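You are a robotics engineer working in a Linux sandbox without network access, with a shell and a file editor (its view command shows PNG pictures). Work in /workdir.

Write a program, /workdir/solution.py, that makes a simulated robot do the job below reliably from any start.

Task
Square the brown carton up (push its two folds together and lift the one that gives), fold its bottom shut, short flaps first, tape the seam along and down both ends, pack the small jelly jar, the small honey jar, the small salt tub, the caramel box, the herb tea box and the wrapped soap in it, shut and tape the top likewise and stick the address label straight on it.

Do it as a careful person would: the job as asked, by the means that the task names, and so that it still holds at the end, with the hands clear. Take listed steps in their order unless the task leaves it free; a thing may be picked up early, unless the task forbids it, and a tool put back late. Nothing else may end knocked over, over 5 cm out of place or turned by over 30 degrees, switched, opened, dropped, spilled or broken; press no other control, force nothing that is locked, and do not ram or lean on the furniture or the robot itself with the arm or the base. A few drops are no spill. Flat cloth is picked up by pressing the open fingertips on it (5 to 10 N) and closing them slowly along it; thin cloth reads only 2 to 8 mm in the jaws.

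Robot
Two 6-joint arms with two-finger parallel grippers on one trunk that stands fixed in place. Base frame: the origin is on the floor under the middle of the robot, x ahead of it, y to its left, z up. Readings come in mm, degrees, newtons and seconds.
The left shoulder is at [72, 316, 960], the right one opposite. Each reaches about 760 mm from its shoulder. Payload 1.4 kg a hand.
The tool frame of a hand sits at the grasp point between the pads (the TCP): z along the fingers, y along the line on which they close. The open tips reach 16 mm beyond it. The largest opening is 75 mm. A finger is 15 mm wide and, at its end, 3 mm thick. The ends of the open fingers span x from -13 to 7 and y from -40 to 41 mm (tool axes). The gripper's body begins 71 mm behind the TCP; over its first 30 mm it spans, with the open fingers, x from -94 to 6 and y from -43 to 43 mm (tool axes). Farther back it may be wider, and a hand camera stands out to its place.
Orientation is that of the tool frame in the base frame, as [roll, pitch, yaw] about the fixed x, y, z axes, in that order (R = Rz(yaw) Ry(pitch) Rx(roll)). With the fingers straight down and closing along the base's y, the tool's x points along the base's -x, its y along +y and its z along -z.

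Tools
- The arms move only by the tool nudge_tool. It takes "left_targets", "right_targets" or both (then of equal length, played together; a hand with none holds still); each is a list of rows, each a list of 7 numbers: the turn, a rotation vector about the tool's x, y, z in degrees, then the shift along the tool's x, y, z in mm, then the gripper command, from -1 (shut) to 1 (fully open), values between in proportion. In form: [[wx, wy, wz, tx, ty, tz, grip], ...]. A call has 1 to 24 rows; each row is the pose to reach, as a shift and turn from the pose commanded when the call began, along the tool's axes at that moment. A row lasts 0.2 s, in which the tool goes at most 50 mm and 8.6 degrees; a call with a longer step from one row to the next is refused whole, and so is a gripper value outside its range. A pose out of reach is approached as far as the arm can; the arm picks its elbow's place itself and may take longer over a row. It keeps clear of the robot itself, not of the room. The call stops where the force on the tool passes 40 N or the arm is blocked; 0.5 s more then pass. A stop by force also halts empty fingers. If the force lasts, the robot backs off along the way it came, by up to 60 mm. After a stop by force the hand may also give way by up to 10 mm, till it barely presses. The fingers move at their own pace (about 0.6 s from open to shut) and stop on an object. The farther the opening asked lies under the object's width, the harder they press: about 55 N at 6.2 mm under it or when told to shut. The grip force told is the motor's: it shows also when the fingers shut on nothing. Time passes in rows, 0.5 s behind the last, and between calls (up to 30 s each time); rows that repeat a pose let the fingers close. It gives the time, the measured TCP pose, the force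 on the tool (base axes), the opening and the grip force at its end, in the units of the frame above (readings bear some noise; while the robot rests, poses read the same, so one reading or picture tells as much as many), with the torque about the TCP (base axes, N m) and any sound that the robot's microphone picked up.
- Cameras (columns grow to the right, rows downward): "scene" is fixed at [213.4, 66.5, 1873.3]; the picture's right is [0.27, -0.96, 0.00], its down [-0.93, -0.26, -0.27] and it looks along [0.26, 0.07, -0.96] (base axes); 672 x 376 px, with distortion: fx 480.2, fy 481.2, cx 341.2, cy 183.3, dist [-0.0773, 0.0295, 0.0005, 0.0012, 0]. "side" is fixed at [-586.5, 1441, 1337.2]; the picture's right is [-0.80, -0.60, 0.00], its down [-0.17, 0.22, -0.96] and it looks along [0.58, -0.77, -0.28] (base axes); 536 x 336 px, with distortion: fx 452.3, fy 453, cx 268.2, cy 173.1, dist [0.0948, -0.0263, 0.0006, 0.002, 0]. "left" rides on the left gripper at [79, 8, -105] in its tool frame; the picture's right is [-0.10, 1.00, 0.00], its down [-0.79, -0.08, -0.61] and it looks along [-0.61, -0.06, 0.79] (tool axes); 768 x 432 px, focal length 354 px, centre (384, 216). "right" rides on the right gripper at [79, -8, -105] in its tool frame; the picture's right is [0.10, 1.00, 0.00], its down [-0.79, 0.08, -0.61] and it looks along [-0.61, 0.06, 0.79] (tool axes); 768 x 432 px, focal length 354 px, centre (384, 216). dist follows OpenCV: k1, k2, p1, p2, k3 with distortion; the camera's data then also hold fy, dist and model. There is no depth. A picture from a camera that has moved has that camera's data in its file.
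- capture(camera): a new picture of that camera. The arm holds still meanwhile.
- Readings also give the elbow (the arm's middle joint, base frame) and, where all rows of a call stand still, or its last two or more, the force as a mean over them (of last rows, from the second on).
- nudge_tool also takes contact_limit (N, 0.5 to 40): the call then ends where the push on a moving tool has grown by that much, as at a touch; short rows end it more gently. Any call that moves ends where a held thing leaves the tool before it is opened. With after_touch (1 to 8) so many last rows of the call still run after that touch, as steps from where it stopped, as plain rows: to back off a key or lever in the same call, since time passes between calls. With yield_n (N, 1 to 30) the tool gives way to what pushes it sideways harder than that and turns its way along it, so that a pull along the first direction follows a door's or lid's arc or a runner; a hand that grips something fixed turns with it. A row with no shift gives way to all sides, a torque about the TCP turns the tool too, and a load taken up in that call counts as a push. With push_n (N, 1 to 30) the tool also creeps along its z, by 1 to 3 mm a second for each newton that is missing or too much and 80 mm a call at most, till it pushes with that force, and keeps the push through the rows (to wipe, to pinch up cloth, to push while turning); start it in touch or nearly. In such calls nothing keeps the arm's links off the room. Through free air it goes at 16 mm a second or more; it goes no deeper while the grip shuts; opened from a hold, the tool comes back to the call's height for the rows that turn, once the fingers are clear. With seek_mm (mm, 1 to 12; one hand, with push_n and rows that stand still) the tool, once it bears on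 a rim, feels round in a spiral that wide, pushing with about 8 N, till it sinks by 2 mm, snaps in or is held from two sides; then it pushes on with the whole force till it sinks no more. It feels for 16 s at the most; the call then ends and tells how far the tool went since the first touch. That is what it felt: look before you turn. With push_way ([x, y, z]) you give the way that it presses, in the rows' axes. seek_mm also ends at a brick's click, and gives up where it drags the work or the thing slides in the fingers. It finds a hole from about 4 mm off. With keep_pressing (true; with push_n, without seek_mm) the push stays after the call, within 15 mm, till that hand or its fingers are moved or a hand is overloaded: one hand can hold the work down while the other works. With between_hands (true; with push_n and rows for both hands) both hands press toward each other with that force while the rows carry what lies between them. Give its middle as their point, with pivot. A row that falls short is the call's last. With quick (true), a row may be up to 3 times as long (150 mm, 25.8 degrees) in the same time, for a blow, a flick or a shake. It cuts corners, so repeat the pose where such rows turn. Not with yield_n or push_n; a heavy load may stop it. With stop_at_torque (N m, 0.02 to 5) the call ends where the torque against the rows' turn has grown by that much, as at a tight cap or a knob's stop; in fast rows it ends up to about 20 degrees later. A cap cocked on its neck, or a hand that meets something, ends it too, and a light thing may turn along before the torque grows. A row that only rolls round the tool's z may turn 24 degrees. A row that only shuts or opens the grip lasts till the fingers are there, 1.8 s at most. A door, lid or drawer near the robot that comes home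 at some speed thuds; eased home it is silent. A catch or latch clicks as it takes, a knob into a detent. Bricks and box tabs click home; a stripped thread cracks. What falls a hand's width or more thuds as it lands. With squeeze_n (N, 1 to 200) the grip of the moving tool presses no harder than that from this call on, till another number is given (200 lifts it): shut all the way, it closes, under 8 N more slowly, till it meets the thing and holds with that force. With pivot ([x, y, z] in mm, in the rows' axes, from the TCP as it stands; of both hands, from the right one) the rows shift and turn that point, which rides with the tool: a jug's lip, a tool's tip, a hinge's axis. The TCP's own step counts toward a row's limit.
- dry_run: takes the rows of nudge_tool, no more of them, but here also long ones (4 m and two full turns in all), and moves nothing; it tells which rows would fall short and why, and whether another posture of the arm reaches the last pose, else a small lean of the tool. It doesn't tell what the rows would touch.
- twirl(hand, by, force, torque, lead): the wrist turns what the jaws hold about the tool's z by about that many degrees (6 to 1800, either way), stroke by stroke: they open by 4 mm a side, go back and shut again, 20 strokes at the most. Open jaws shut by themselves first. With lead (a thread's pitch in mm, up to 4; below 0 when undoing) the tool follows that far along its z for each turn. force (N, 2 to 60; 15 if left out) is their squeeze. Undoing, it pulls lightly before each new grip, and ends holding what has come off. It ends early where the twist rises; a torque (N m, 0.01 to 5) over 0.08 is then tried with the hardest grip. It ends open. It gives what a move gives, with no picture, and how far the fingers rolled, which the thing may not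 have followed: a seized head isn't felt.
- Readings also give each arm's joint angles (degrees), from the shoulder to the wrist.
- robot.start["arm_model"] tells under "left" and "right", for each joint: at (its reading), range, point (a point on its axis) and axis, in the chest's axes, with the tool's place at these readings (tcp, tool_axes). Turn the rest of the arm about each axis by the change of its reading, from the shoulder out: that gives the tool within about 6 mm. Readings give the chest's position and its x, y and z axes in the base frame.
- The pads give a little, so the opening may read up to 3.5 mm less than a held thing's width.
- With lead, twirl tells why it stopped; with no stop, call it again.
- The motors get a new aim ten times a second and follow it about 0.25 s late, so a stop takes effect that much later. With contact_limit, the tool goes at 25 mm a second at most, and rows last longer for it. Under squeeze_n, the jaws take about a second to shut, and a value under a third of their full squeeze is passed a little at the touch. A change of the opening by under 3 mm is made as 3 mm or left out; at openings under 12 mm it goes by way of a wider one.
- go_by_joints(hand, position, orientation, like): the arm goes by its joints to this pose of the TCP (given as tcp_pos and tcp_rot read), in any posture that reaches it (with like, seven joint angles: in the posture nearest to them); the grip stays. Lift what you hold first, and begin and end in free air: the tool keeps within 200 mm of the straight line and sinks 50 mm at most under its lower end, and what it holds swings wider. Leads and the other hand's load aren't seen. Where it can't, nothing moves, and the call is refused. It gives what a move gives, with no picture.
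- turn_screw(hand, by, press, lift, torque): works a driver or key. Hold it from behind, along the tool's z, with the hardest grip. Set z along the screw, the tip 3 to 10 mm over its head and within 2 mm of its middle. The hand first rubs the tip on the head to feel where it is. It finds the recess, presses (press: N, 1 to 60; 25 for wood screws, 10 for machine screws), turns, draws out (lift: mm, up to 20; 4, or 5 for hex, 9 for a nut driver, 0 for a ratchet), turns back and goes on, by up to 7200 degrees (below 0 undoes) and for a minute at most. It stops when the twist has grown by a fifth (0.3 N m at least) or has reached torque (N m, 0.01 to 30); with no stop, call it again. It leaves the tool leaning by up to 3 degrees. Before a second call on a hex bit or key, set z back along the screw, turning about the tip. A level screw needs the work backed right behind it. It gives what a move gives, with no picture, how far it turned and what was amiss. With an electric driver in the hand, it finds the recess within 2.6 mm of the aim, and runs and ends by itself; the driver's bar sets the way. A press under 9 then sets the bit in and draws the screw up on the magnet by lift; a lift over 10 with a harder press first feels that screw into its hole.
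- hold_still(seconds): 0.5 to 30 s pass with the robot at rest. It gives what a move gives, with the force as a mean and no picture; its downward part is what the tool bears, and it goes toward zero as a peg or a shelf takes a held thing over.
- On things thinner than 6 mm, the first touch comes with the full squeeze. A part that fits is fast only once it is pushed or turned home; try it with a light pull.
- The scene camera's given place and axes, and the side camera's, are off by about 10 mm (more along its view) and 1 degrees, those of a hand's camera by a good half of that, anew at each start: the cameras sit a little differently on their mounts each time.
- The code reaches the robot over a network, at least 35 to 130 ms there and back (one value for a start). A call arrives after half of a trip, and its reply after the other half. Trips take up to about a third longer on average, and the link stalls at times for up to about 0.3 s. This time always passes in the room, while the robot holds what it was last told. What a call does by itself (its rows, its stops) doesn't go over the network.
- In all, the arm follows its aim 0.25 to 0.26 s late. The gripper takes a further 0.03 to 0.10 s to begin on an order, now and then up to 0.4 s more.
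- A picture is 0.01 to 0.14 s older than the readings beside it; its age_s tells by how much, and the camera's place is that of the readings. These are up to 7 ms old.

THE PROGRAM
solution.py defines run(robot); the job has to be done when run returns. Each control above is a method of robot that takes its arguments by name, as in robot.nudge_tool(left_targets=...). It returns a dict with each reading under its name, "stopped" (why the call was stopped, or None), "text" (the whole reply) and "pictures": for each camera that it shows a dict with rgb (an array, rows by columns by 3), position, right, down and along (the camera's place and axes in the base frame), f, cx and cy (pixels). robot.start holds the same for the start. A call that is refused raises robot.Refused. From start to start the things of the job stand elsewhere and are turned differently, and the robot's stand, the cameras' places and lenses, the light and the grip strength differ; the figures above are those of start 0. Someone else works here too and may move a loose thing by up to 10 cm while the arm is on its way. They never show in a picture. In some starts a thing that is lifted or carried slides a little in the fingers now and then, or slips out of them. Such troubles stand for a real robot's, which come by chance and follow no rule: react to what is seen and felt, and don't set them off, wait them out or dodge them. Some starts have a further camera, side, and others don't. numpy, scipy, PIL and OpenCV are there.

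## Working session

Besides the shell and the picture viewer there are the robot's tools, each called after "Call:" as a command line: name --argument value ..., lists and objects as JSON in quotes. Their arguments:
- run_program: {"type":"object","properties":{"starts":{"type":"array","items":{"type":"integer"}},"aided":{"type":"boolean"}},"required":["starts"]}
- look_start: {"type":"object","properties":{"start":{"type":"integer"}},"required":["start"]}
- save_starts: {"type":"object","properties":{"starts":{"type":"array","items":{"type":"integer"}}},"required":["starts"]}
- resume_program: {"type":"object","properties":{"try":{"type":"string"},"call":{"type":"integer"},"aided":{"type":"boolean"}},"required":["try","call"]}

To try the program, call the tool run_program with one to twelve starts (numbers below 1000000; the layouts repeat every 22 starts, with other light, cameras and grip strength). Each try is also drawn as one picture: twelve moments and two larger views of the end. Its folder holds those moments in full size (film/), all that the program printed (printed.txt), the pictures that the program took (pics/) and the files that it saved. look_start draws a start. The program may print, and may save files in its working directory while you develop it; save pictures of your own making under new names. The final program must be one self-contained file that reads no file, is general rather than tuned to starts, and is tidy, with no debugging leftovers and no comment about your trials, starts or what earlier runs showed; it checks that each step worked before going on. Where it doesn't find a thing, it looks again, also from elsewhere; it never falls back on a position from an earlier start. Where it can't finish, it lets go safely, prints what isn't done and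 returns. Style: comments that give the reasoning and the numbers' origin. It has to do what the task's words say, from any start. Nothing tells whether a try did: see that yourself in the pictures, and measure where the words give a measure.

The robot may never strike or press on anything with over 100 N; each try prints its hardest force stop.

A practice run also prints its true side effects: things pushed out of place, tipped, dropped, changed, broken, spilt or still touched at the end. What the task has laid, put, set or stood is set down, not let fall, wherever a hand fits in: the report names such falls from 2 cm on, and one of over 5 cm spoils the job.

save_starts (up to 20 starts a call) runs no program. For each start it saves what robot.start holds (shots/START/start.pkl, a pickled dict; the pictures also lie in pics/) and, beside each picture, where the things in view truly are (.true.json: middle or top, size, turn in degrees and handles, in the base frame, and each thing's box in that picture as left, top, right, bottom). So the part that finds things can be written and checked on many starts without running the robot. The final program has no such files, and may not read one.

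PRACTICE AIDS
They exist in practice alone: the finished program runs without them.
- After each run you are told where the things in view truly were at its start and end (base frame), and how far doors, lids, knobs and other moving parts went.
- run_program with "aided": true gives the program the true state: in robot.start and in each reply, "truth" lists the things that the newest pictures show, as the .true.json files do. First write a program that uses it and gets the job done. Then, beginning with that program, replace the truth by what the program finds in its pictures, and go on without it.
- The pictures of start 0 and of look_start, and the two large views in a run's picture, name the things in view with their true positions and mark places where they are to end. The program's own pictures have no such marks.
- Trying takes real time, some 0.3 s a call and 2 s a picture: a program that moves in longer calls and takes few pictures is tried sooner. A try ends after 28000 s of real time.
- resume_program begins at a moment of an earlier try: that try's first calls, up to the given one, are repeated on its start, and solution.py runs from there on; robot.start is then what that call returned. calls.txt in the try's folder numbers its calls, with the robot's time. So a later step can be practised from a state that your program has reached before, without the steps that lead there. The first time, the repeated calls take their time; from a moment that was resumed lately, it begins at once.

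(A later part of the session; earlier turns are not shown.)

```bash
cd /workdir; cat src/k_pack.py src/l_label.py; sed -n '/^def sweep_right/,/^def draw_off/p' src/h_fold.py
```

```text
# =====================================================================================
# Packing. The hand has to go 12 cm down between the standing flaps. Each arm fills the row along its own
# long wall, with its camera outside that flap. The ends of a row are reached by setting the item down
# tilted: let go, it settles outward. The low soap needs the whole hand inside.
# =====================================================================================
FLOOR = 8.0  # the top of the shut flaps
# Each item's place along the seam and left of it, and the camera's heading against the seam.
CELLS = {'jelly jar': (76, 42, 90), 'honey jar': (-72, 42, 90), 'salt tub': (2, 46, 90),
         'caramel box': (-72, -42, -90), 'herb tea box': (70, -42, -90), 'soap': (0, -30, 180)}


def climb(x, steps, merit):
    """Improves x by these steps, one or two at a time, for as long as merit(rows of x) grows."""
    moves = np.r_[np.zeros((1, len(x))), np.diag(steps), -np.diag(steps)]
    moves = np.unique((moves[:, None] + moves).reshape(-1, len(x)), axis=0)
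    best = -np.inf
    while (merits := merit(x + moves)).max() > best + 0.01:
        x, best = x + moves[merits.argmax()], merits.max()
    return x, best


def lining(bot):
    """What the hand may meet in the carton."""
    walls, flaps, _ = bot.carton.panels(bot.carton.x)
    return walls + flaps + [block(local(bot.carton.x, (a, n, FLOOR + size[2] / 2)), size / 2, rot(Z, bot.carton.x[2]))
                            for a, n, size in bot.packed]


def stowing(bot, arm, item, lean, width):
    """The best way to stand the item near its cell: its merit, the place, and the pinch and tool axes at release."""
    carton, blocks, cell = bot.carton, lining(bot), V(*CELLS[item.name])

    def poses(x):  # x: place (2), the camera's heading, the tilt of the item's top (2), the height of release
        tilt = np.c_[x[:, 3:5], 0 * x[:, 0]] @ rot(Z, carton.x[2]).T + 1e-6 * X
        T, edge = rv(np.cross(Z, tilt)), unit(tilt) * width / 2
        foot = local(carton.x, np.c_[x[:, :2], FLOOR + abs(x[:, 5])])
        pinch = foot + edge + np.einsum('kij,kj->ki', T, Z * (item.size[2] - DEPTH) - edge)
        return foot, pinch, T @ rv(Z * (carton.x[2] + x[:, 2:3] + 180)) @ tool(lean)

    def merit(x):
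        foot, pinch, Rs = poses(x)
        tcps = np.stack([pinch - Rs @ (PINCH + Z * back) for back in (0, 20)], 1)
        hand = bot.rate(arm, tcps, Rs[:, None], width + 8, blocks, 8, False, ((), ()), 2)
        tilt = norm(x[:, 3:5])
        return hand + 2 * np.minimum(distance(foot + Z * 20, blocks) - item.size[0] / 2, 4) - 0.25 * norm(x[:, :2] - cell[:2]) \
            - abs(x[:, 2] - cell[2]) * (0.02 if item.round else 0.2) - 0.1 * tilt - 2 * np.maximum(tilt - 22, 0) \
            - 0.3 * abs(x[:, 5]) - 3 * np.maximum(abs(x[:, 5]) - 12, 0)

    starts = [np.r_[cell, -cell[0] / 4, across, 4] for across in (-10, 0, 10)]
    x, best = max((climb(x, (2, 2, 5, 2, 2, 2), merit) for x in starts), key=lambda found: found[1])
    return (best, x[:2], *(part[0] for part in poses(x[None])[1:]))


def way_out(bot, arm, item, pinch, R, gap):
    """Poses from the release up to where the item clears the flaps. The hand leans as its reach requires."""
    ways, blocks = [(pinch, R), (pinch - R[:, 2] * 20, R)], lining(bot)
    shifts, turns = grid((-7, 0, 7), (-7, 0, 7), [22]), grid((-5, 0, 5), (-5, 0, 5), [0])
    shifts, turns = np.repeat(shifts, 9, 0), np.tile(turns, (9, 1))
    while ways[-1][0][2] < bot.carton.top[2] + FLAP + item.size[2]:
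        ps, Rs = ways[-1][0] + shifts, rv(turns) @ ways[-1][1]
        merit = bot.rate(arm, (ps - Rs @ PINCH)[:, None], Rs[:, None], gap, blocks, 15, False, ((), ()))
        i = (merit - 0.1 * norm(shifts * LEVEL) - 0.1 * norm(turns)).argmax()
        ways.append((ps[i], Rs[i]))
    return ways


def stow(bot, item):
    """Stands the item in the carton. Tells whether it got there: it may slip out of the fingers on the way."""
    arm, carton, rated = hand_for(bot, item), bot.carton, {}

    def merit(R):
        key = round(np.degrees(np.arcsin(-R[2, 0]))), round(width_in(item, R))
        if key not in rated:
            rated[key] = stowing(bot, arm, item, *key)[0]
        return rated[key]

    def merits():
        Rs = grips(item)
        Rs = Rs[abs(Rs[:, 2, 0]) < sind(25)]
        return Rs, rate_grips(bot, arm, item, Rs, item.p), V(*map(merit, Rs))

    def choose():
        Rs, taking, placing = merits()
        return Rs[(taking + 2 * placing).argmax()]

    def way_in():
        R = item.grasp[0]
        width = width_in(item, R)
        _, place, pinch, R = stowing(bot, arm, item, np.degrees(np.arcsin(-R[2, 0])), width)
        return place, way_out(bot, arm, item, pinch, R, width + 8)[::-1]

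    if merits()[1].max() < 22:  # the steep hand doesn't get at it where it stands
        set_aside(bot, item, packing_zone(bot))
    take(bot, arm, item, choose)
    width = width_in(item, item.grasp[0])
    aside = 0 * X
    for patience in (14, 20, 27, 34):  # mm that the hand may stay behind; a hard push on a flap's edge would bend it
        hover(bot, carton, lambda: {arm: (*way_in()[1][0], None, PINCH)}, [bot.other(arm)])
        if arm.gap < width - 8:
            arm.load = arm.held = item.holder = None
            bot.things.append(item)
            look_for(bot, item, [], [arm])
            return False
        place, ways = way_in()
        ways = [(p + aside, R) for p, R in ways]
        for i, way in enumerate(ways):
            bot.move(arm, *way, point=PINCH, step=16)
            if arm.behind > patience:
                break
        short = arm.at(PINCH)[2] - ways[-1][0][2]
        LOG('   short', round(short), 'gap', arm.gap)
        if short < patience:
            bot.move(arm, arm.aim[0] - Z * 7)  # the planned release is about that high
            arm.load = arm.held = item.holder = None
            bot.play({arm: arm.plan([(None, None, opening(width + 9))])}, squeeze_n=200)
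            bot.packed.append((*place, item.size))
        else:  # the hand or the item stands on something, and has given way to where there is room
            aside = aside + 0.3 * (arm.pose()[0] - arm.aim[0]) * LEVEL
        bot.play({arm: arm.plan(ways[i::-1], PINCH, step=25)})
        if not item.holder:
            it(bot)
            return True
    raise Failed(f'the {item.name} does not go into the carton')


def packing_zone(bot):
    return [block(local(bot.carton.x, 0 * X), (150, 130, 99), rot(Z, bot.carton.x[2]))]


def pack(bot):
    bot.packed = []
    for name in CELLS:
        item = next(item for item in bot.items if item.name == name)
        while (first := easiest(bot, [item])) is not item:
            set_aside(bot, first, packing_zone(bot) + [block(item.p, (70, 70, 99))])
        watch(bot, bot.other(hand_for(bot, item)))
        if not any(stow(bot, item) for _ in range(3)):
            raise Failed(f'the {name} keeps slipping out')
    watch(bot, *bot.arms)
# =====================================================================================
# The label. It is taken by the end that overhangs its feeder, and laid along one long flap as the instructions show.
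# =====================================================================================
FREE = 99.0  # its length beyond the fingertips
SAG = 13.0  # how much steeper than the fingers it hangs
SPOT = V(0, 33, 0)  # its middle on the carton's top


def label_axes(az, lean, side):
    return frame(toward(az) * cosd(lean) - Z * sind(lean), side * Z)


def take_label(bot):
    """Takes the label over the carton. Tells on which side of the hand its face is."""
    L, label, carton = bot.left, bot.label, bot.carton

    def way(lean, side):
        p, d = local(label.x, (57 - FREE, 0, label.height)), toward(label.x[2])
        return V(p - d * 28 + Z * 8, p - d * 18, p, p + d * 15 + Z * 60, p + d * 15 + Z * 110), label_axes(label.x[2], lean, side)

    def merit(lean, side):
        ps, R = way(lean, side)
        return bot.rate(L, (ps - R @ TIP)[None], R, 36, bot.obstacles(label))[0] - 0.3 * lean

    for _ in range(3):
        lean, side = max(((lean, side) for lean in range(15, 46, 5) for side in (1, -1)), key=lambda choice: merit(*choice))
        hover(bot, label, lambda: {L: (way(lean, side)[0][0], way(lean, side)[1], opening(36), TIP)})
        ps, R = way(lean, side)
        bot.play({L: L.plan([(p, R) for p in ps[1:3]], TIP, step=10)})
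        bot.play({L: L.plan([(None, None, -1)])}, squeeze_n=200)
        bot.play({L: L.plan([(p,) for p in ps[3:]], TIP, step=12)})
        L.held = V(*[(*(TIP + V(x, 0, z)), 22) for x in (-20, 20) for z in (20, 50, 80)])
        hover(bot, carton, lambda: {L: (over_label(carton, 30 + SAG) + Z * 25, label_axes(carton.x[2], 30, side), None, TIP)},
              [bot.right])
        total, count = sightings([bot.look()], white, local(label.x, label.probes()[0][0]))
        LOG('   feeder', total.sum(), count.sum())
        if total.sum() <= 0.3 * count.sum():
            return side
        L.held = None
    raise Failed('the label did not come off its feeder')


def on_top(carton, along, left=0, up=0):
    """A point given from the middle of the label's place."""
    return carton.top + rot(Z, carton.x[2]) @ (SPOT + V(along, left, up))


def over_label(carton, slope):
    """The fingertips' place when the label's far end is on its spot and the label rises from there at this slope."""
    return on_top(carton, 57 - FREE * cosd(slope), up=3 + FREE * sind(slope))


def lay_label(bot, side):
    """The far end touches first. From then on the fingers come down round it, so that the label neither drags nor buckles.

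    The right fingertips hold it while the left ones slip off.
    """
    L, R, carton = bot.left, bot.right, bot.carton
    lt(bot, 'scene', 'right')
    bot.play({L: L.plan([(over_label(carton, slope), label_axes(carton.x[2], 30, side)) for slope in (30 + SAG, 35, 26, 17, 9, 2)],
                        TIP, rows=3)})
    L.held = None
    A = R.reaching(leaning(30, carton.x[2] + 120, carton.x[2] - 60), on_top(carton, 40), on_top(carton, 40, up=35), point=TIP)
    bot.go(R, on_top(carton, 40, up=35), A, -1, point=TIP)
    bot.play({R: R.plan([(on_top(carton, 40), None, None, -2 * Z), (None, None, None, -8 * Z)], TIP, rows=3)})
    bot.move(L, over_label(carton, 2) + Z * 6, grip=opening(14), point=TIP, rows=3)
    bot.move(L, over_label(carton, 2) + Z * 8 - toward(carton.x[2]) * 45, point=TIP, step=8)
    lift(bot, L, R, height=30)
    lt(bot, 'scene', 'left')


def rub_label(bot, side):
    """Rubs the label on in lines as wide as a finger. That would drag the carton, so the right hand weighs it down."""
    L, R, carton = bot.left, bot.right, bot.carton
    A, drag, spot = label_axes(carton.x[2], 45, side), -2 * toward(carton.x[2]), on_top(carton, 75, -75)
    bot.move(R, spot + Z * 25, R.reaching(R.aim[1], spot, point=TIP), point=TIP)
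    bot.play({R: R.plan([(spot, None, None, -2 * Z), (None, None, None, -18 * Z)], TIP, rows=3)})
    spot = R.at(TIP)
    for left in (0, 15, -15, 30, -30):
        bot.move(L, on_top(carton, 52, left, 18), A, -1, point=TIP)
        bot.play({L: L.plan([(on_top(carton, 52, left, 1), A, None, -Z), (None, None, None, -5 * Z)]
                            + [(on_top(carton, along, left, 1), None, None, drag - 5 * Z) for along in (25, 0, -25, -52)]
                            + [(on_top(carton, -58, left, 18), None, None, 0 * X)], TIP, rows=2)})
        if norm(R.at(TIP) - spot) > 10:
            break
    lift(bot, L, R, height=40)
    watch(bot, L, R)
    lt(bot, 'scene', 'left', 'right')


def stick_label(bot):
    shift_parcel(bot, bot.places['top'], 60)
    side = take_label(bot)
    lay_label(bot, side)
    rub_label(bot, side)
    follow(bot, bot.carton, None, *bot.arms)
    stuck = Label(bot.carton.top[2] - TABLE)
    seen = stuck.confirm([bot.look(camera) for camera in (None, *bot.arms)], [], on_top(bot.carton, 0) * LEVEL + Z * bot.carton.x[2])
    LOG('   label', seen, stuck.support, stuck.x - bot.carton.x[:3])
    if not seen or abs(stuck.x[2] - bot.carton.x[2]) > 8:
        raise Failed('the label does not lie straight on the carton')
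def sweep_right(bot):
    """Folds the right long flap against the left hand's hold on the other one. Tells whether it went down."""
    L, R, carton = bot.left, bot.right, bot.carton
    key, along, _ = long_pusher(bot, R)
    A = pusher(R, carton, key, along, 24, 13, -132)  # not leaning into the push
    bot.go(R, plough(carton, key, A, 0, along)[0] + Z * 35 + crease(carton, key)[1] * 15, A, -1, point=TIP)
    glance(bot, None, R)
    (hinge, out, run), placed = crease(carton, key), carton.x.copy()
    grip, axes, held, B = L.at(heel(0)), L.pose()[1], L.aim[0] + L.aim[1] @ heel(0), L.aim[1]
    bot.move(R, hinge + run * along + out * 21 + Z * 60, point=TIP, step=25)
    # Inward and up from the crease (mm), push inward and down (N), and the left flap's angle, which has to make way:
    for d, h, level, down, twist in ((-8, 60, 2, 1, HELD), (3, 59, 4.5, 2.5, HELD), (14, 57, 5.5, 3.5, 41), (28, 51, 6, 4, 33),
                                     (41, 42, 5.5, 5, 33), (50, 30, 4.5, 6.5, 33), (55, 17, 3, 7.5, 33), (57, 6, 1.5, 9, 33),
                                     (57, 2, 0, 12, 33)):
        turn = rotvec(L.pose()[1] @ axes.T)[2]  # the carton goes with the hand that holds it
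        carton.x[:3] = (L.at(heel(0)) + rot(Z, turn) @ (placed[:3] - grip)) * LEVEL + Z * (placed[2] + turn)
        hinge, out, run = crease(carton, key)
        rows = R.steer((hinge + run * along - out * d + Z * h, None, None, -out * level - Z * down), most=16)
        # The left hand answers as if it reached to where the push is: that takes up its torque too.
        C, reach = rot(toward(placed[2]), twist - HELD) @ B, R.at(TIP) - held
        bot.play({R: rows, L: L.plan([(held + reach, C, None, -0.85 * rows[-1][2][0] * LEVEL - Z * max(2, 7 - down))],
                                     heel(0) + reach @ C, rows=1)})
        if R.behind > 36:
            break
    st(bot)
    if R.at(TIP)[2] < carton.top[2] + 16:
        return True
    bot.move_both((held, rot(toward(placed[2]), 9) @ B, None, -4 * Z), (R.at(heel(0)) + out * 30 + Z * 30, None, None, 0 * X),
                  point=heel(0), rows=5)
    bot.move(L, held, B, point=heel(0))
    return False


def draw_off(bot, gap):
```

```bash
cd /workdir; cat src/b_arm.py
```

```text
# =====================================================================================
# Driving the arms. The joints are springs around their command, so a push is made by
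# commanding the deflection that it needs, and is felt as the deflection that is left.
# =====================================================================================
STIFFNESS = V(80, 80, 80, 10, 10, 10)  # N m per radian
STICTION = V(.25, .6, .55, .42, .42, .42)  # degrees that a joint stops short of its command
PLAY = V(.1, .07, .03, .05, .06, .06)  # degrees that a link trails its motor

# An arm's error against its readings: joint offsets, flex (degrees per N m), the shift and
# the tilt of its foot, the shift and the turn of its camera. Usual values and their spread:
OFFSET, FLEX, FOOT, TILT, CAM_SHIFT, CAM_TURN = (slice(0, 6), slice(6, 12), slice(12, 15), slice(15, 17),
                                                 slice(17, 20), slice(20, 23))
USUAL_ERROR = np.r_[0, -.5, .5, 0, 0, 0, [.08] * 3, [.65] * 3, 0, 0, 1, 0, -.8, [0] * 6]
ERROR_SPREAD = np.r_[.8, 1, 1, 2.3, 2, 2, [.04] * 3, [.3] * 3, 3, 3, 2, .3, .3, [5] * 3, [.5] * 3]


def opening(mm):
    """The gripper command for this gap."""
    return mm / 37.5 - 1


class Arm:
    def __init__(self, bot, name):
        self.bot, self.name, self.side = bot, name, -1 if name == 'left' else 1
        self.usual, self.spread = USUAL_ERROR.copy(), ERROR_SPREAD.copy()
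        self.error = self.usual.copy()
        # The readings are true to some mm with the hand upright over the middle of its work.
        self.home_q = inverse(self.side, V(450, -200 * self.side, 780), tool())[0]
        self.home_torque = own_weight(self.side, self.home_q)
        self.load = None  # the weight in hand (N) and its middle in tool axes
        self.held = None  # balls that cover the thing in hand
        self.grip, self.push, self.lag = 1.0, None, np.zeros(6)
        self.recalibrate()
        self.resync()

    @property
    def gap(self):
        return self.bot.reading[self.name + '_finger_gap']

    @property
    def pushing(self):
        return 0 * X if self.push is None else self.push[0]

    @property
    def behind(self):
        return norm(self.pose()[0] - self.aim[0])

    def joints(self):
        """The motors' angles, from the pose reading, which has the finer steps."""
        r = self.bot.reading
        R = Rotation.from_euler('xyz', r[self.name + '_tcp_rot'], degrees=True).as_matrix()
        return inverse(self.side, V(*r[self.name + '_tcp_pos']), R)[0]

    def foot(self, error):
        """The tilt and the shift that take the ideal arm to the real one."""
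        T = rv(np.r_[error[TILT], 0])
        bent = self.home_q + error[OFFSET] + error[FLEX] * self.home_torque
        return T, forward(self.side, self.home_q)[0] + error[FOOT] - T @ forward(self.side, bent)[0]

    def recalibrate(self):
        self.tilt, self.shift = self.foot(self.error)
        self.bias = self.error[OFFSET] + self.error[FLEX] * self.home_torque

    def resync(self):
        """After a stop, the controller's command is where the arm stands, give or take the friction."""
        q = self.joints()
        self.push, self.trim, self.lag, self.adrift = None, 0 * X, np.zeros(6), True
        self.command, self.goal, self.aim = q + self.deflection(q, None), q, self.pose()

    def burden(self, q, push):
        """Joint torques from the load in hand and from the push (force, point) being made."""
        torque = np.zeros(6)
        if self.load:
            torque -= lever(self.side, q, self.load[1]) @ Z * self.load[0]
        if push is not None:
            torque -= lever(self.side, q, push[1]) @ push[0]
        return torque

    def deflection(self, q, push):
        return -np.degrees(self.burden(q, push) / STIFFNESS)

    def torque(self, q, push=None):
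        return own_weight(self.side, q) + self.burden(q, push)

    def real(self, q, push=None):
        """The true pose at these motor angles."""
        p, R, _ = forward(self.side, q + self.error[OFFSET] + self.error[FLEX] * self.torque(q, push))
        return self.tilt @ p + self.shift, self.tilt @ R

    def pose(self):
        return self.real(self.joints() - PLAY * self.lag / STICTION, self.push)

    def at(self, point):
        p, R = self.pose()
        return p + R @ point

    def reach(self, p, R):
        """Motor angles for true poses, without the change of flex, and their margin to the limits."""
        q, margin = inverse(self.side, (p - self.shift) @ self.tilt, self.tilt.T @ R)
        q = q - self.bias
        return q, np.minimum(margin, np.minimum(q - Q_LO, Q_HI - q).min(-1))

    def motors(self, p, R, push=None):
        q = self.reach(p, R)[0]
        return q - self.error[FLEX] * (self.torque(q, push) - self.home_torque)

    def reaching(self, R, *places, point=0 * X):
        """These tool axes, leant outward as little as gives the joints 6 degrees to spare at all the places."""
        axis = np.cross(places[0] - base(self.side), Z)
        return max((rot(axis, lean) @ R for lean in range(0, 50, 3)),
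                   key=lambda A: min(6, *(self.reach(p - A @ point, A)[1] for p in places)))

    def within_reach(self, to, R, point):
        """These tool axes, or leaning ones if the place is out of their reach."""
        if self.reach(to - R @ point, R)[1] < -6:
            R = self.reaching(R, to, point=point)
        if self.reach(to - R @ point, R)[1] < -8:
            raise Failed(f'the {self.name} hand cannot reach {to.round()}')
        return R

    def balls(self, q=None, gap=None):
        q = self.goal if q is None else q
        middles, radii = arm_balls(self.side, q + self.bias, (self.grip + 1) * 37.5 if gap is None else gap, self.held)
        return middles @ self.tilt.T + self.shift, radii

    def detours(self, q):
        """q itself, and postures near it with the hand drawn up, back or out."""
        p, R, _ = forward(self.side, q)
        out = unit((p - base(self.side)) * LEVEL)
        aside = np.cross(out, Z) * self.side
        found = [q]
        for d in (Z * 50, Z * 100, Z * 170, -R[:, 2] * 50, -R[:, 2] * 100, Z * 90 - out * 70, Z * 150 - out * 120,
                  Z * 110 + aside * 110):
            x = q
            for _ in range(4):  # damped least squares, in which a degree counts as 1.2 mm
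                axes, origins, p1, R1 = joint_axes(self.side, x)
                M = np.c_[np.radians(np.cross(axes, p1 - origins)), axes * 1.2]
                x = x + np.linalg.solve(M @ M.T + 0.5 * np.eye(6), M @ np.r_[p + d - p1, rotvec(R @ R1.T) * 1.2])
                x = np.clip(x, np.maximum(Q_LO + 6, V(-180, -180, 40, -180, -180, -180)), Q_HI - 6)
            found.append(x)
        return np.array(found)

    def felt(self, point=TIP):
        """The force that the hand exerts at this point of the tool."""
        q = self.joints()
        torque = np.radians(self.command - q - self.deflection(q, None)) * STIFFNESS
        trust = 1 / (np.radians(STICTION) * STIFFNESS)
        return np.linalg.lstsq(lever(self.side, q, point) * trust[:, None], torque * trust, rcond=None)[0]

    def steer(self, way, point=TIP, most=15, rows=1, rolling=False, slack=0):
        """Rows to a waypoint as a stiff arm would go: the push is put right by what it has lacked so far.

        When rolling, that is done only across the waypoint's own push. Friction leaves errors of some mm,
        which are not worth a hard push where the arm is stiff: hence the slack, in mm per N.
        """
        to, R, grip, force = way
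        force = self.pushing - self.trim if force is None else force
        across = np.eye(3) - rolling * np.outer(force, force) / (force @ force + 1e-6)
        M = lever(self.side, self.joints(), point)
        give = 1000 * M.T @ (M / STIFFNESS[:, None]) + slack * np.eye(3)
        error = across @ (self.aim[0] + self.aim[1] @ point - self.at(point))
        push = force + across @ (self.trim + np.linalg.solve(give, error))
        push = push * min(1, most / (norm(push) + 1e-6))
        return [(*row[:4], push - force) for row in self.plan([(to, R, grip, push)], point, rows=rows)]

    def plan(self, ways, point=0 * X, step=44, turn=7.8, rows=None, by_joints=False):
        """Rows along waypoints (where `point` of the tool goes, tool axes, grip, push there).

        What a waypoint leaves out, or gives as None, stays as it was.
        """
        (p0, R0), grip, push, out = self.aim, self.grip, self.push, []
        for way in ways:
            to, R, new_grip, force = (*way, None, None, None)[:4]
            start = p0 + R0 @ point
            to = start if to is None else to
            R = self.within_reach(to, R0 if R is None else R, point)
            p, spin = to - R @ point, rotvec(R0.T @ R)
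            grip = grip if new_grip is None else new_grip
            before = 0 * X if push is None else push[0]
            push = push if force is None else (force, point if point.any() else TIP)
            qa, qb = self.motors(p0, R0), self.motors(p, R)
            count = rows or max(1, int(np.ceil(max(norm(to - start) / step, norm(p - p0) / step, norm(spin) / turn,
                                                   abs(qb - qa).max() / turn * by_joints))))
            for t in np.arange(1, count + 1) / count:
                now = None if push is None else (before + (push[0] - before) * t, push[1])
                Rt = R0 @ rv(spin * t)
                q = qa + (qb - qa) * t if by_joints else self.motors(start + (to - start) * t - Rt @ point, Rt, now)
                out.append((q, grip, now, (p, R), 0 * X))
            p0, R0 = p, R
        return out


class Bot:
    def __init__(self, robot):
        self.robot, self.reading = robot, robot.start
        self.left, self.right = self.arms = Arm(self, 'left'), Arm(self, 'right')
        self.scene_error, self.greys = np.zeros(6), {}
        self.heard = ''
        # The plate that carries both shoulders; the controller refuses to come near it.
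        self.room = [block((42, 0, 872), (130, 430, 30))]
        self.things, self.gun_home = [], None

    def other(self, arm):
        return self.right if arm is self.left else self.left

    def call(self, name, **arguments):
        reply = getattr(self.robot, name)(**arguments)
        if 'left_tcp_pos' in reply:
            self.reading = reply
        self.heard += ' '.join(line for line in reply['text'].split('\n') if 'heard' in line)
        return reply

    def look(self, arm=None):
        """A new picture from this hand, or from the scene camera."""
        name = arm.name if arm else 'scene'
        return View(self.call('capture', camera=name)['pictures'][name], self, arm)

    def play(self, plans, **options):
        """Plays the arms' rows together. Tells whether they ran to their end."""
        count = max(map(len, plans.values()))
        commands = {}
        for arm, plan in plans.items():
            commands[arm] = []
            for q, grip, push, aim, trim in plan + plan[-1:] * (count - len(plan)):
                arm.lag = np.clip(arm.lag + q - arm.goal, -STICTION, STICTION)
                command = np.clip(q + arm.deflection(q, push) + arm.lag * (1 + PLAY / STICTION), Q_LO + 1.5, Q_HI - 1.5)
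                command[2] = max(command[2], FORE_BEND + 16)
                commands[arm].append((command, grip))
                arm.goal, arm.grip, arm.push, arm.aim, arm.trim = q, grip, push, aim, trim
        rows, last = {arm: [] for arm in plans}, {arm: arm.command for arm in plans}
        for i in range(count):
            parts = 1  # a row may go 50 mm and 8.6 degrees
            for arm in plans:
                p, R, _ = forward(arm.side, np.array([last[arm], commands[arm][i][0]]))
                parts = max(parts, int(np.ceil(max(norm(p[1] - p[0]) / 46, norm(rotvec(R[0].T @ R[1])) / 8))))
            for arm in plans:
                q, grip = commands[arm][i]
                rows[arm] += [(last[arm] + (q - last[arm]) * j / parts, grip) for j in range(1, parts + 1)]
                last[arm] = q
        return all(self.send({arm: part[i:i + 24] for arm, part in rows.items()}, options)
                   for i in range(0, len(rows[arm]), 24))

    def send(self, rows, options):
        """One call of rows (joint command, grip). Where it ends early, the arms take up from where they are."""
        targets, paths = {}, {}
        for arm, part in rows.items():
            paths[arm] = np.array([arm.command] + [q for q, _ in part])
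            p, R, _ = forward(arm.side, paths[arm])
            targets[arm.name + '_targets'] = np.c_[rotvec(R[0].T @ R[1:]), (p[1:] - p[0]) @ R[0], [g for _, g in part]].tolist()
            arm.command = paths[arm][-1]
        reply = self.call('nudge_tool', **targets, **options)
        short = {arm: re.search(r'row (\d+).*?short by ([\d.]+) mm', str(text)) for arm in rows
                 for key, text in reply.items() if key.startswith(arm.name) and 'out of reach' in key}
        if not reply['stopped'] and not short:
            return True
        last = [int(match[1]) for match in short.values() if match and not reply['stopped']]
        for arm in self.arms if reply['stopped'] else paths:  # a stop also ends the resting arm's push
            arm.resync()
            if last:  # the row that fell short was the last one, and its command stays
                before, after = paths[arm][min(last) - 1:min(last) + 1]
                step = norm(forward(arm.side, after)[0] - forward(arm.side, before)[0])
                arm.command = after + (before - after) * min(1, float(short[arm][2]) / (step + 0.1) if short.get(arm) else 0)
        return False

    def anchor(self, arm):
        """Rows are relative, and a stop leaves their origin in doubt. A move by joints is absolute and settles it."""
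        p, R, _ = forward(arm.side, arm.command)
        try:
            self.call('go_by_joints', hand=arm.name, position=p.tolist(), like=list(self.reading[arm.name + '_joint angles']),
                      orientation=Rotation.from_matrix(R).as_euler('xyz', degrees=True).tolist())
            arm.adrift = False
        except self.robot.Refused:
            pass

    def move(self, arm, to=None, R=None, grip=None, force=None, **how):
        return self.play({arm: arm.plan([(to, R, grip, force)], **how)})

    def move_both(self, left, right, **how):
        """Both hands go to their waypoints in step."""
        ways = dict(zip(self.arms, (left, right)))
        how.setdefault('rows', max(len(arm.plan([way], **how)) for arm, way in ways.items()))
        return self.play({arm: arm.plan([way], **how) for arm, way in ways.items()})

    def creep(self, arm, ways, point=TIP, answer=None, jam=np.inf, **how):
        """Steers through waypoints, one call each, unless it lags by `jam` mm. answer(push) gives the other arm's rows."""
        for way in ways:
            rows = arm.steer(way, point, **how)
            self.play({arm: rows, self.other(arm): answer(rows[-1][2][0])} if answer else {arm: rows})
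            if arm.behind > jam:
                return False
        return True

    def obstacles(self, *spared):
        return self.room + [b for t in self.things if t not in spared and t.x is not None for b in t.blocks()]

    def clearance(self, arm, q, gap, blocks, touching=False, other=None):
        """How near the arm comes to anything at q[..., 6]. The finger ends may be meant to touch."""
        middles, radii = arm.balls(q, gap)
        d = middles[..., 2] - TABLE
        for box in blocks:
            d = np.minimum(d, block_distance(middles, box))
        if touching:
            d[..., FINGER_ENDS] = 99
        for middle, radius in zip(*(other or self.other(arm).balls())):
            d = np.minimum(d, norm(middles - middle) - radius - 10)
        return (d - radii).min(-1)

    def rate(self, arm, tcps, Rs, gap, blocks, room=20, touching=True, other=None, weight=1):
        """Merit of hand poses [choice, step]: their clearance up to `room` mm and their margin up to 15 degrees."""
        q, margin = arm.reach(tcps, np.broadcast_to(Rs, tcps.shape + (3,)))
        merit = np.minimum(margin.min(-1), 15) - 100 * (margin.min(-1) < 2)
        within = merit > -50
        merit[within] += weight * np.minimum(self.clearance(arm, q[within], gap, blocks, touching, other).min(-1), room)
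        return merit

    def route(self, arm, to, R, grip=None, point=0 * X, spared=()):
        """Rows to a pose, by way of the two detours that keep best clear of everything (30 mm if they can)."""
        grip = arm.grip if grip is None else grip
        gap, blocks = (max(grip, arm.grip) + 1) * 37.5, self.obstacles(*spared)
        R = arm.within_reach(to, R, point)
        goal = arm.reach(to - R @ point, R)[0]

        def cost(qa, qb, count):
            q = qa[..., None, :] + (qb - qa)[..., None, :] * np.linspace(0, 1, count)[:, None]
            p, Rs, _ = forward(arm.side, q)
            turn = np.arccos(np.clip(((Rs[..., 1:, :, :] * Rs[..., :-1, :, :]).sum((-1, -2)) - 1) / 2, -1, 1))
            rows = np.maximum(norm(np.diff(p, axis=-2)) / 44, np.degrees(turn) / 7.8).sum(-1)
            near = np.maximum(0, 30 - self.clearance(arm, q, gap, blocks))
            return rows * (1 + (near ** 2 / 60 + 3 * np.maximum(0, near - 24)).mean(-1)) + 0.3 * (rows > 0.01)

        outs, ins = arm.detours(arm.reach(*arm.aim)[0]), arm.detours(goal)
        total = cost(outs[0], outs, 5)[:, None] + cost(outs[:, None], ins[None], 12) + cost(ins, goal, 5)
        i, j = np.unravel_index(total.argmin(), total.shape)
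        ways = [arm.real(q) for q in [outs[i]] * bool(i) + [ins[j]] * bool(j)] + [(to - R @ point, R)]
        return arm.plan([(*way, grip, 0 * X) for way in ways], by_joints=True)

    def go(self, arm, to, R, grip=None, **how):
        """Goes to a pose in free air."""
        for _ in range(3):
            rows = self.route(arm, to, R, grip, **how)
            if self.play({arm: rows}) or norm(arm.aim[0] - rows[-1][3][0]) < 12:
                if arm.adrift or (abs(arm.joints() - arm.goal) > 3 * STICTION).any():
                    self.anchor(arm)
                return
        raise Failed(f'the {arm.name} arm was stopped on its way')
```

```bash
cd /workdir; cat src/e_survey.py; cat dev/hooks.py; cat dev/sm.sh dev/l1.sh
```

```text
# =====================================================================================
# Looking round. The hands take pictures of the flat carton from very different postures:
# as it must come out at one place in all of them, they tell each arm's errors.
# =====================================================================================
# Postures of the right hand, which the left one takes mirrored: TCP, then lean ahead, lean aside, spin, yaw.
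REST = (240, -330, 990, 5, 0, 0, 0)
NEAR, FAR = (310, -350, 975, -6, 0, 0, -8), (400, -320, 960, 5, 10, -35, 0)
WIDE, WIDE_FAR = (310, -500, 990, 0, 0, 0, -35), (420, -480, 980, 10, 0, -20, -20)  # the left side has no fence
SIDEWAYS, AHEAD, ROLLED = (350, -290, 935, 0, 40, 30, 0), (290, -300, 980, 40, -10, 20, 0), (340, -300, 950, 40, 20, 100, 0)
ACROSS, OVER, BEYOND = (350, -30, 910, 30, 40, -30, 0), (330, -40, 920, 20, -20, 30, 0), (490, -40, 950, 40, 10, 90, 0)
WATCH = (300, -240, 1000, 25, 0, 0, 48)  # shows the middle of the table and doesn't hide it from above
ASIDE = (300, -335, 1000, 25, 0, 0, 56)  # the same, and clear of the other hand with the carton
ROUND = ((WIDE, NEAR), (WIDE_FAR, FAR), (SIDEWAYS, ACROSS), (ROLLED, OVER), (ROLLED, BEYOND), (AHEAD, ROLLED),
         (OVER, ROLLED), (BEYOND, AHEAD), (ACROSS, SIDEWAYS), (NEAR, REST))


def posture(arm, numbers):
    x, y, z, ahead, aside, spin, yaw = numbers
    return V(x, y * arm.side, z), tool(ahead, aside * arm.side, spin * arm.side, yaw * arm.side)


def rest(bot, *arms, grip=None):
    """Takes the hands out of the way of the work and of the scene camera."""
    for arm in arms or bot.arms:
        if norm(arm.aim[0] - posture(arm, REST)[0]) > 5:
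            bot.go(arm, *posture(arm, REST), grip)


def look_round(bot):
    views = []
    for pair in ((REST, REST),) + ROUND:
        moved = [arm for arm, new in zip(bot.arms, pair) if norm(arm.aim[0] - posture(arm, new)[0]) > 5]
        bot.move_both(*[(*posture(arm, new), 1) for arm, new in zip(bot.arms, pair)], by_joints=True)
        views += [bot.look(arm) for arm in moved + [None] * (not views)]
    return views


def calibrate(bot, views, things, reaches):
    fit(views, things, bot.things, reaches, calibrate=True)
    for view in views:
        view.place()


def rough_errors(arm, views, sheet):
    """Draws errors at random, ever nearer to the best so far: the fit needs the sheet within 30 px to begin with."""
    rims = [rim(185 + out, 127 + out, 10) for out in (-30, -12, 12, 30)]
    points, signs = local(sheet.x, np.concatenate(rims)), np.repeat((1, 1, -1, -1), len(rims[0]))
    random = np.random.default_rng(0)

    def merit(error):
        for view in views:
            view.eye, view.axes = view.pose(error)
        total, count = sightings(views, card, points)
        return signs @ (total - count / 2) - norm((error - arm.usual) / arm.spread) ** 2

    for scale in (0.7, 0.5, 0.4, 0.3, 0.2):
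        arm.error[:] = max([arm.error, *arm.error + scale * arm.spread * random.normal(size=(50, len(arm.error)))], key=merit)


def survey(bot, views):
    for arm in bot.arms:
        find_mount(arm, [v for v in views if v.arm is arm])
    for view in views:
        view.place()
    bot.carton = Sheet()
    poses = grid(np.arange(250, 720, 12), np.arange(-350, 400, 12), Sheet.yaws)
    score = bot.carton.search(views[:5], poses)
    if score.max() < 0.25:
        raise Failed('the flat carton is not to be seen')
    bot.carton.x = poses[score.argmax()]
    bot.things = [bot.carton]
    fit([view for view in views if not view.arm], bot.things, reaches=(12, 8, 5))
    for arm in bot.arms:
        rough_errors(arm, [view for view in views if view.arm is arm], bot.carton)
    calibrate(bot, views, bot.things, (30, 20, 12))
    calibrate(bot, views, bot.things, (8, 5, 3))
    bot.board, bot.gun, bot.label, bot.items = Board(), Gun(), Label(), [Item(name) for name in GOODS]
    bot.fence = find_fence(views)
    bot.room.append(block((600, bot.fence - 100, 1000), (900, 100, 1000)))
    for thing in [bot.board, bot.gun, bot.label] + bot.items:
        locate(bot, views, thing)
        bot.things.append(thing)
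    calibrate(bot, views, [t for t in bot.things if t is not bot.board and t.x is not None], (4, 3, 3))
    for thing in bot.things:
        if thing.x is None and thing is not bot.board:
            look_for(bot, thing, views, bot.arms)
    # The table reaches at least as near to the robot as what lies on it.
    bot.edge = min(corners(bot.carton.blocks()[0])[:, 0].min() + 15, min(item.p[0] for item in bot.items) - 30)


def watch(bot, *arms, where=WATCH):
    """Takes the hands to where they see the work."""
    for arm in arms:
        if norm(arm.aim[0] - posture(arm, where)[0]) > 5:
            bot.go(arm, *posture(arm, where), 1)


def look_for(bot, thing, views, arms):
    """Searches for a thing with more and more pictures from these arms: for what is carried, on the whole table."""
    for pair in ((WATCH, WATCH), (WIDE, NEAR), (WIDE_FAR, FAR), (SIDEWAYS, ACROSS)):
        for arm in arms:
            bot.go(arm, *posture(arm, pair[arm is bot.right]), 1)
        views = views + [bot.look(camera) for camera in (None, *arms)]
        if locate(bot, views, thing, None if isinstance(thing, (Item, Gun)) else thing.x, 230):
            return
    raise Failed(f'the {thing.name} is not to be seen')


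def follow(bot, thing, *cameras):
    """Finds a thing afresh, as it may have been moved, and tells how far.

    A camera is an arm, or None for the scene. If the arms had to go and look for it, the answer is infinite.
    """
    before = thing.x
    views = [bot.look(camera) for camera in cameras]
    if not thing.confirm(views, bot.things, before[:3]) or thing.support < 0.57:
        thing.x = before
        views += [bot.look(camera) for camera in (None, *bot.arms) if camera not in cameras]
        if not locate(bot, views, thing, before):
            look_for(bot, thing, [], [arm for arm in cameras if arm])
            return np.inf
    return norm(thing.x[:2] - before[:2])


def glance(bot, *cameras):
    """Follows the carton while a hand partly hides it, and tells whether it could.

    With so little outline a fit may settle beside the truth, so it is begun from several poses.
    """
    carton, before, views, fits = bot.carton, bot.carton.x, [bot.look(camera) for camera in cameras], []
    for shift in np.r_[[0 * X], np.diag((14, 14, 9)), -np.diag((14, 14, 9))]:
        carton.x = before
        fits.append((carton.confirm(views, bot.things, before[:3] + rot(Z, before[2]) @ shift), carton.support, carton.x))
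    good, carton.support, x = max(fits, key=lambda found: found[:2])
    carton.x = x if good else before
    return good


def recognise(bot, *cartons):
    """Looks which of these ways the carton stands, each with its likely place, the expected one first. Gives the pictures."""
    watch(bot, *bot.arms)
    views = [bot.look(camera) for camera in (None, *bot.arms)]

    def merit(carton):
        bot.things[0] = bot.carton = carton
        return locate(bot, views, carton, carton.x) * carton.support

    merits = [merit(cartons[0])]
    if merits[0] < 0.75:
        merits += [merit(carton) - 0.05 for carton in cartons[1:]]
    bot.things[0] = bot.carton = cartons[np.argmax(merits)]
    LOG('    recognise', bot.carton.state, np.round(merits, 2).tolist(), bot.carton.x.round())
    if max(merits) <= 0:
        look_for(bot, bot.carton, views, bot.arms)
    return views


def hover(bot, thing, poses, also=(), within=20):
    """Takes hands to their poses(), which depend on where the thing is, and looks from there until it has stayed put.

    poses() gives {arm: (place, tool axes, grip, the point of the tool)}.
    """
    settled = False
    for _ in range(5):
        for arm, (*pose, point) in poses().items():
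            bot.go(arm, *pose, point=point)
        before = thing.x
        if settled or follow(bot, thing, None, *poses(), *also) < within:
            return
        settled = norm(thing.x[:2] - before[:2]) < 10  # it is there, but only to be made out from farther off
    raise Failed(f'the {thing.name} does not stay in its place')
# ---------------- dev hooks (never in the final file) ----------------
import pickle,glob,sys,time,os,json,traceback
np.set_printoptions(precision=1,suppress=True,linewidth=200)
_log=open('log.txt','w',buffering=1) if os.path.basename(os.getcwd())[:3].isdigit() else sys.stdout
def LOG(*a): print(*a,file=_log)
DEV={'n':0,'truth':{},'tn':{},'pics':[]}
_call=Bot.call
def _c(self,name,**kw):
    r=_call(self,name,**kw); DEV['n']+=1
    if name=='capture':
        for t in r.get('truth',[]): DEV['truth'][t['name']]=t; DEV['tn'][t['name']]=DEV['n']
        DEV['pics'].append(dict(n=DEV['n'],cam=kw['camera'],pic={k:v for k,v in r['pictures'][kw['camera']].items() if k!='rgb'},r=dict({k:v for k,v in self.reading.items() if k not in('pictures','text','arm_model')},truth=r.get('truth',[])),
            arms={a.name:{k:(np.copy(getattr(a,k)) if k in('lag','error') else getattr(a,k)) for k in('lag','error','load','push','held')} for a in self.arms},scene_error=self.scene_error.copy(),stage=DEV.get('stage'),things=[(type(t).__name__,t.name,getattr(t,'state',None),None if t.x is None else np.copy(t.x)) for t in self.things]))
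    if name=='go_by_joints': a=getattr(self,kw['hand']); LOG('      anchored',((a.joints()-a.goal)/STICTION).round(1),round(r['clock']))
    ex=[l for l in r['text'].split('\n') if any(w in l for w in('heard','leant','out of reach','slip','left the'))]
    if ex and ex[0].endswith('heard: rip') and not r.get('stopped'): LOG('   r rip')
    elif r.get('stopped') or ex: LOG('   !',DEV['n'],r.get('stopped') or '',' '.join(ex).replace('out of reach, approached as far as the arm can','')[:150])
    return r
Bot.call=_c
def _who():
    f=sys._getframe(2); o=[]
    while f and len(o)<2:
        if f.f_code.co_name not in('move','move_both','creep','play','_p','<listcomp>','<dictcomp>','<lambda>'): o.append(f'{f.f_code.co_name}')
        f=f.f_back
    return '<'.join(o)
_play=Bot.play
QUIET=('guide','swing')
def _p(self,plans,**kw):
    clear={a:self.clearance(a,np.array([r[0] for r in pl]),(pl[-1][1]+1)*37.5,self.room+[b for t in self.things if t.x is not None and t.name in('instruction board','label') for b in t.blocks()],True).min() for a,pl in plans.items()}
    ok=_play(self,plans,**kw)
    if _who().startswith('go<'):
        for a in plans:
            d=(a.joints()-a.goal)/STICTION
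            if abs(d).max()>2.5: LOG('      dq',d.round(1))
    if _who().split('<')[0] not in QUIET: LOG(f"#{DEV['n']} t{self.reading['clock']:.0f} {_who()}",*[f"| {a.name[0]} {a.at(TIP).round().astype(int)} e{(a.pose()[0]-a.aim[0]).round().astype(int)} f{a.felt(a.push[1] if a.push is not None else TIP).round(1)} g{a.gap:.0f}"+(f' CLEAR{clear[a]:.0f}' if clear[a]<5 else '') for a in plans])
    elif DEV.get('rolllog',0):
        R=self.right; M=rot(Z,self.carton.x[2]); LOG('   r',DEV['n'],roller(self).round(),'e',((R.at(ROLLER_IN_HAND)-R.aim[0]-R.aim[1]@ROLLER_IN_HAND)@M).round(),'p',(R.pushing@M).round(),'L',((self.left.at(TIP)-self.carton.top)@M).round())
    return ok
Bot.play=_p
NAMES={'herb tea box':'herb tea box','jelly jar':'small jelly jar','salt tub':'small salt tub','caramel box':'caramel box','honey jar':'small honey jar','soap':'wrapped soap','label':'address label','tape gun':'red tape gun'}
def err(t,T):
    u=T.get(NAMES.get(t.name))
    if t.name=='flat carton' and 'brown carton' in T: u=T['brown carton']; return t.x-np.r_[(V(*u['centre'])+toward(u['yaw'])*75)[:2],u['yaw']]
    if u is None or t.x is None: return None
    if t.name=='tape gun': return np.r_[t.x[:2]-u['handles'][0][:2],wrap(t.x[2]-u['yaw'])]
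    if t.name=='label': return np.r_[t.x[:2]-u['centre'][:2],wrap(t.x[2]-u['yaw']-90)]
    return np.r_[t.x[:2]-u['centre'][:2],0 if t.round else wrap(t.x[2]-u['yaw'],90 if 'tea' in t.name else 180)]
def ctruth(fresh=3):
    T={k:t for k,t in DEV['truth'].items() if DEV['tn'][k]>DEV['n']-fresh}; o=''
    for k in ('brown carton','brown carton inside'):
        if k in T: t=T[k]; o+=f" {k[6:7]}{k[13:15]} {[int(v) for v in t.get('centre',t.get('top'))]} yaw {t.get('yaw')} tilt {t.get('tilt')};"
    for k,t in sorted(T.items(),key=lambda kt:kt[0].split()[::-1]):
        if 'now' in t: o+=' '+''.join(w[0] for w in k.split()[2:4])+f"={t['now']:.0f}"
    return o
def st(bot,cam='scene'): bot.call('capture',camera=cam); LOG('      TRUE',ctruth(1))
def save(bot,name):
    robot,bot.robot,r=bot.robot,None,bot.reading; bot.reading=None
    pickle.dump((DEV['n'],r['clock'],r['left_tcp_pos'],r['right_tcp_pos'],DEV['truth']),open(f'ck_{name}.key','wb'))
    arms=[{k:v for k,v in a.__dict__.items() if k!='bot'} for a in bot.arms]
    def flat(v):
        if isinstance(v,Thing): return ('THING',id(v),type(v).__name__,{k:(('FN',x.__name__) if callable(x) else x) for k,x in v.__dict__.items()})
        if isinstance(v,Arm): return ('ARM',v.name)
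        return [flat(x) for x in v] if isinstance(v,list) else v
    pickle.dump((arms,{k:flat(v) for k,v in bot.__dict__.items() if k not in('left','right','arms','robot','reading')}),open(f'ck_{name}.pkl','wb'))
    bot.robot,bot.reading=robot,r; LOG(f'CKPT {name} call {DEV["n"]} t {r["clock"]:.0f}')
def load(bot,f):
    arms,rest_=pickle.load(open(f,'rb')); made={}
    for a,d in zip(bot.arms,arms): a.__dict__.update(d)
    def un(v):
        if isinstance(v,tuple) and len(v) and isinstance(v[0],str):
            if v[0]=='FN': return globals()[v[1]]
            if v[0]=='ARM': return getattr(bot,v[1])
            if v[0]=='THING':
                if v[1] not in made: t=made[v[1]]=object.__new__(globals()[v[2]]); t.__dict__.update({k:un(x) for k,x in v[3].items()})
                return made[v[1]]
        return [un(x) for x in v] if isinstance(v,list) else v
    bot.__dict__.update({k:un(v) for k,v in rest_.items()})
    if not bot.greys: bot.greys={k:[V(95,90,86)] for k in('left','right','scene')}
def restore(bot):
    r=bot.reading
    if r['clock']<1: return None
    for f in sorted(sorted(glob.glob('/workdir/runs/*/ck_*.key'))[::-1],key=lambda f:round(abs(pickle.load(open(f,'rb'))[1]-r['clock']),1)):
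        n,c,l,rr,T=pickle.load(open(f,'rb'))
        if abs(c-r['clock'])<1.5 and norm(V(*l)-r['left_tcp_pos'])<1 and norm(V(*rr)-r['right_tcp_pos'])<1:
            load(bot,f[:-3]+'pkl'); DEV['n']=n; DEV['truth']=T; DEV['tn']={k:-99 for k in T}; LOG('restored',f); return os.path.basename(f)[3:-4]
    raise Exception('no checkpoint')
def stages(robot,steps):
    bot=Bot(robot); at=restore(bot)
    try:
        for name,f in steps:
            if at and name!=at: continue
            at=None; DEV['stage']=name; save(bot,name); f(bot)
        save(bot,'end'); print('DONE',round(bot.reading['clock']))
    except Exception as e:
        LOG('FAILED',DEV['stage'],traceback.format_exc()[-900:] if not isinstance(e,Failed) else e); print('FAILED',DEV['stage'],repr(e)[:200])
    pickle.dump(DEV['pics'],open('pics.pkl','wb'))
def report(bot):
    for t in bot.things:
        e=err(t,DEV['truth']); LOG('   ',t.name,None if t.x is None else t.x.round(),'err',e,round(t.support,2),t.found)

_follow=follow
def follow(bot,thing,*cams):
    t0=time.process_time(); d=_follow(bot,thing,*cams)
    LOG(f'    saw {thing.name} {thing.x.round()} moved {d:.0f} sup {thing.support:.2f}/{thing.found} cpu {time.process_time()-t0:.1f} err',err(thing,DEV['truth']),ctruth(len(cams)) if isinstance(thing,Carton) else ''); return d
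_glance=glance
def glance(bot,*cams):
    x=bot.carton.x; ok=_glance(bot,*cams); t=bot.carton; LOG(f'    glance {t.x.round()} moved {norm(t.x[:2]-x[:2]):.0f} sup {t.support:.2f}/{t.found}',ctruth(len(cams))); return ok
def s_survey(bot):
    survey(bot,look_round(bot)); report(bot); LOG('fence',bot.fence,'edge',bot.edge,bot.scene_error)
def gt(bot):
    bot.call('capture',camera='scene'); g=DEV['truth'].get('red tape gun'); c=bot.carton; _,a,n,_=c.placed(c.x); M=np.c_[a,n,Z]
    LOG('      roller',((bot.right.at(ROLLER_IN_HAND)-c.top)@M).round(),'f',(bot.right.felt(ROLLER_IN_HAND)@M).round(),'gun',groller(g,c,M) if DEV['tn'].get('red tape gun')==DEV['n'] else '',ctruth(1).split('cin')[-1][:62])

def groller(g,c,M):
    h=V(*g['handles'][0]); d=unit(V(*g['centre'])-h); w=unit(np.cross(d@M*V(1,0,1)@M.T,Z)); w=M[:,1]*1.0
    u=rot(w,11)@d; v=rot(w,-90)@u
    return 'true',((h+235*u-33*v-c.top)@M).round().tolist(),g['tilt']

def tt(bot,step):
    if not DEV.get('turnlog'): return
    L,R=bot.arms; m=local(bot.carton.x,V(step[0],0,step[1])); M=rot(Z,bot.carton.x[2])
    bot.call('capture',camera='scene'); T=DEV['truth']; t=T.get('brown carton',{}); u=T.get('brown carton inside',{}); d=(V(*u['top'])-V(*t['centre']))@M
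    LOG([int(v) for v in step],'L',((L.at(TIP)-m)@M).round(),'R',((R.at(PAD)-m)@M).round(),'wall',((V(*t['centre'])-m)@M).round() if DEV['tn']['brown carton']==DEV['n'] else '',round(np.degrees(np.arctan2(d[0],d[2]))) if DEV['tn']['brown carton inside']==DEV['n'] else '')

def it(bot):
    if not hasattr(bot.robot,'capture'): return
    bot.call('capture',camera='scene'); T=DEV['truth']; u=T.get('brown carton inside'); M=rot(Z,bot.carton.x[2])
    LOG('      ITEMS cin',u['top'],*[f"{k[:5]}{((V(*t['centre'])-u['top'])@M).round().astype(int)} t{t.get('tilt')}" for k,n in NAMES.items() for t in [T.get(n)] if t and DEV['tn'][n]==DEV['n'] and norm(V(*t['centre'])-u['top'])<170])

def lt(bot,*cams):
    if not hasattr(bot.robot,'capture'): return
    for c in cams or ('scene',): bot.call('capture',camera=c)
    T=DEV['truth']; t=T['address label']; c=bot.carton; M=rot(Z,c.x[2]); LOG('      LABEL',DEV['n']-DEV['tn']['address label'],t['centre'],((V(*t['centre'])-c.top)@M).round(),round(wrap(t['yaw']+90-T.get('brown carton',{'yaw':0})['yaw'],180)),t['tilt'],t['foot_top_z'],bot.heard); bot.heard=''
#!/bin/bash
# summary of a run: last stage, failure, oddities
for f in /workdir/runs/${1}*/log.txt; do d=$(dirname $f); echo "== $(basename $d) $(grep CKPT $f | tail -1 | cut -d' ' -f2,4,6) $(grep FAILED $f | cut -c1-150)"; grep -E '^ *(tape [0-9]|label [TF]|!)' $f | sed -E 's/ +/ /g' | cut -c1-100 | head -${2:-6}; done
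#!/bin/bash
# l1.sh run start from-pattern [to-pattern]
sed -n "/${3:-.}/,/${4:-^ZZZ}/p" /workdir/runs/${1}_start${2}/log.txt | sed -E 's/\[ +/[/g; s/ +/ /g; s/\. / /g; s/\.\]/]/g; s/ sc [0-9.]+//; s/ err None//; s/ cpu [0-9.]+//; s/ c \[[^;]*;//; s/ tilt None//; s/<[a-z_]+//; s/ [a-z]+=0\b//g; s/ [a-z]+=-0\b//g; s/^(#[0-9]+) t[0-9]+/\1/' | cut -c1-170
```

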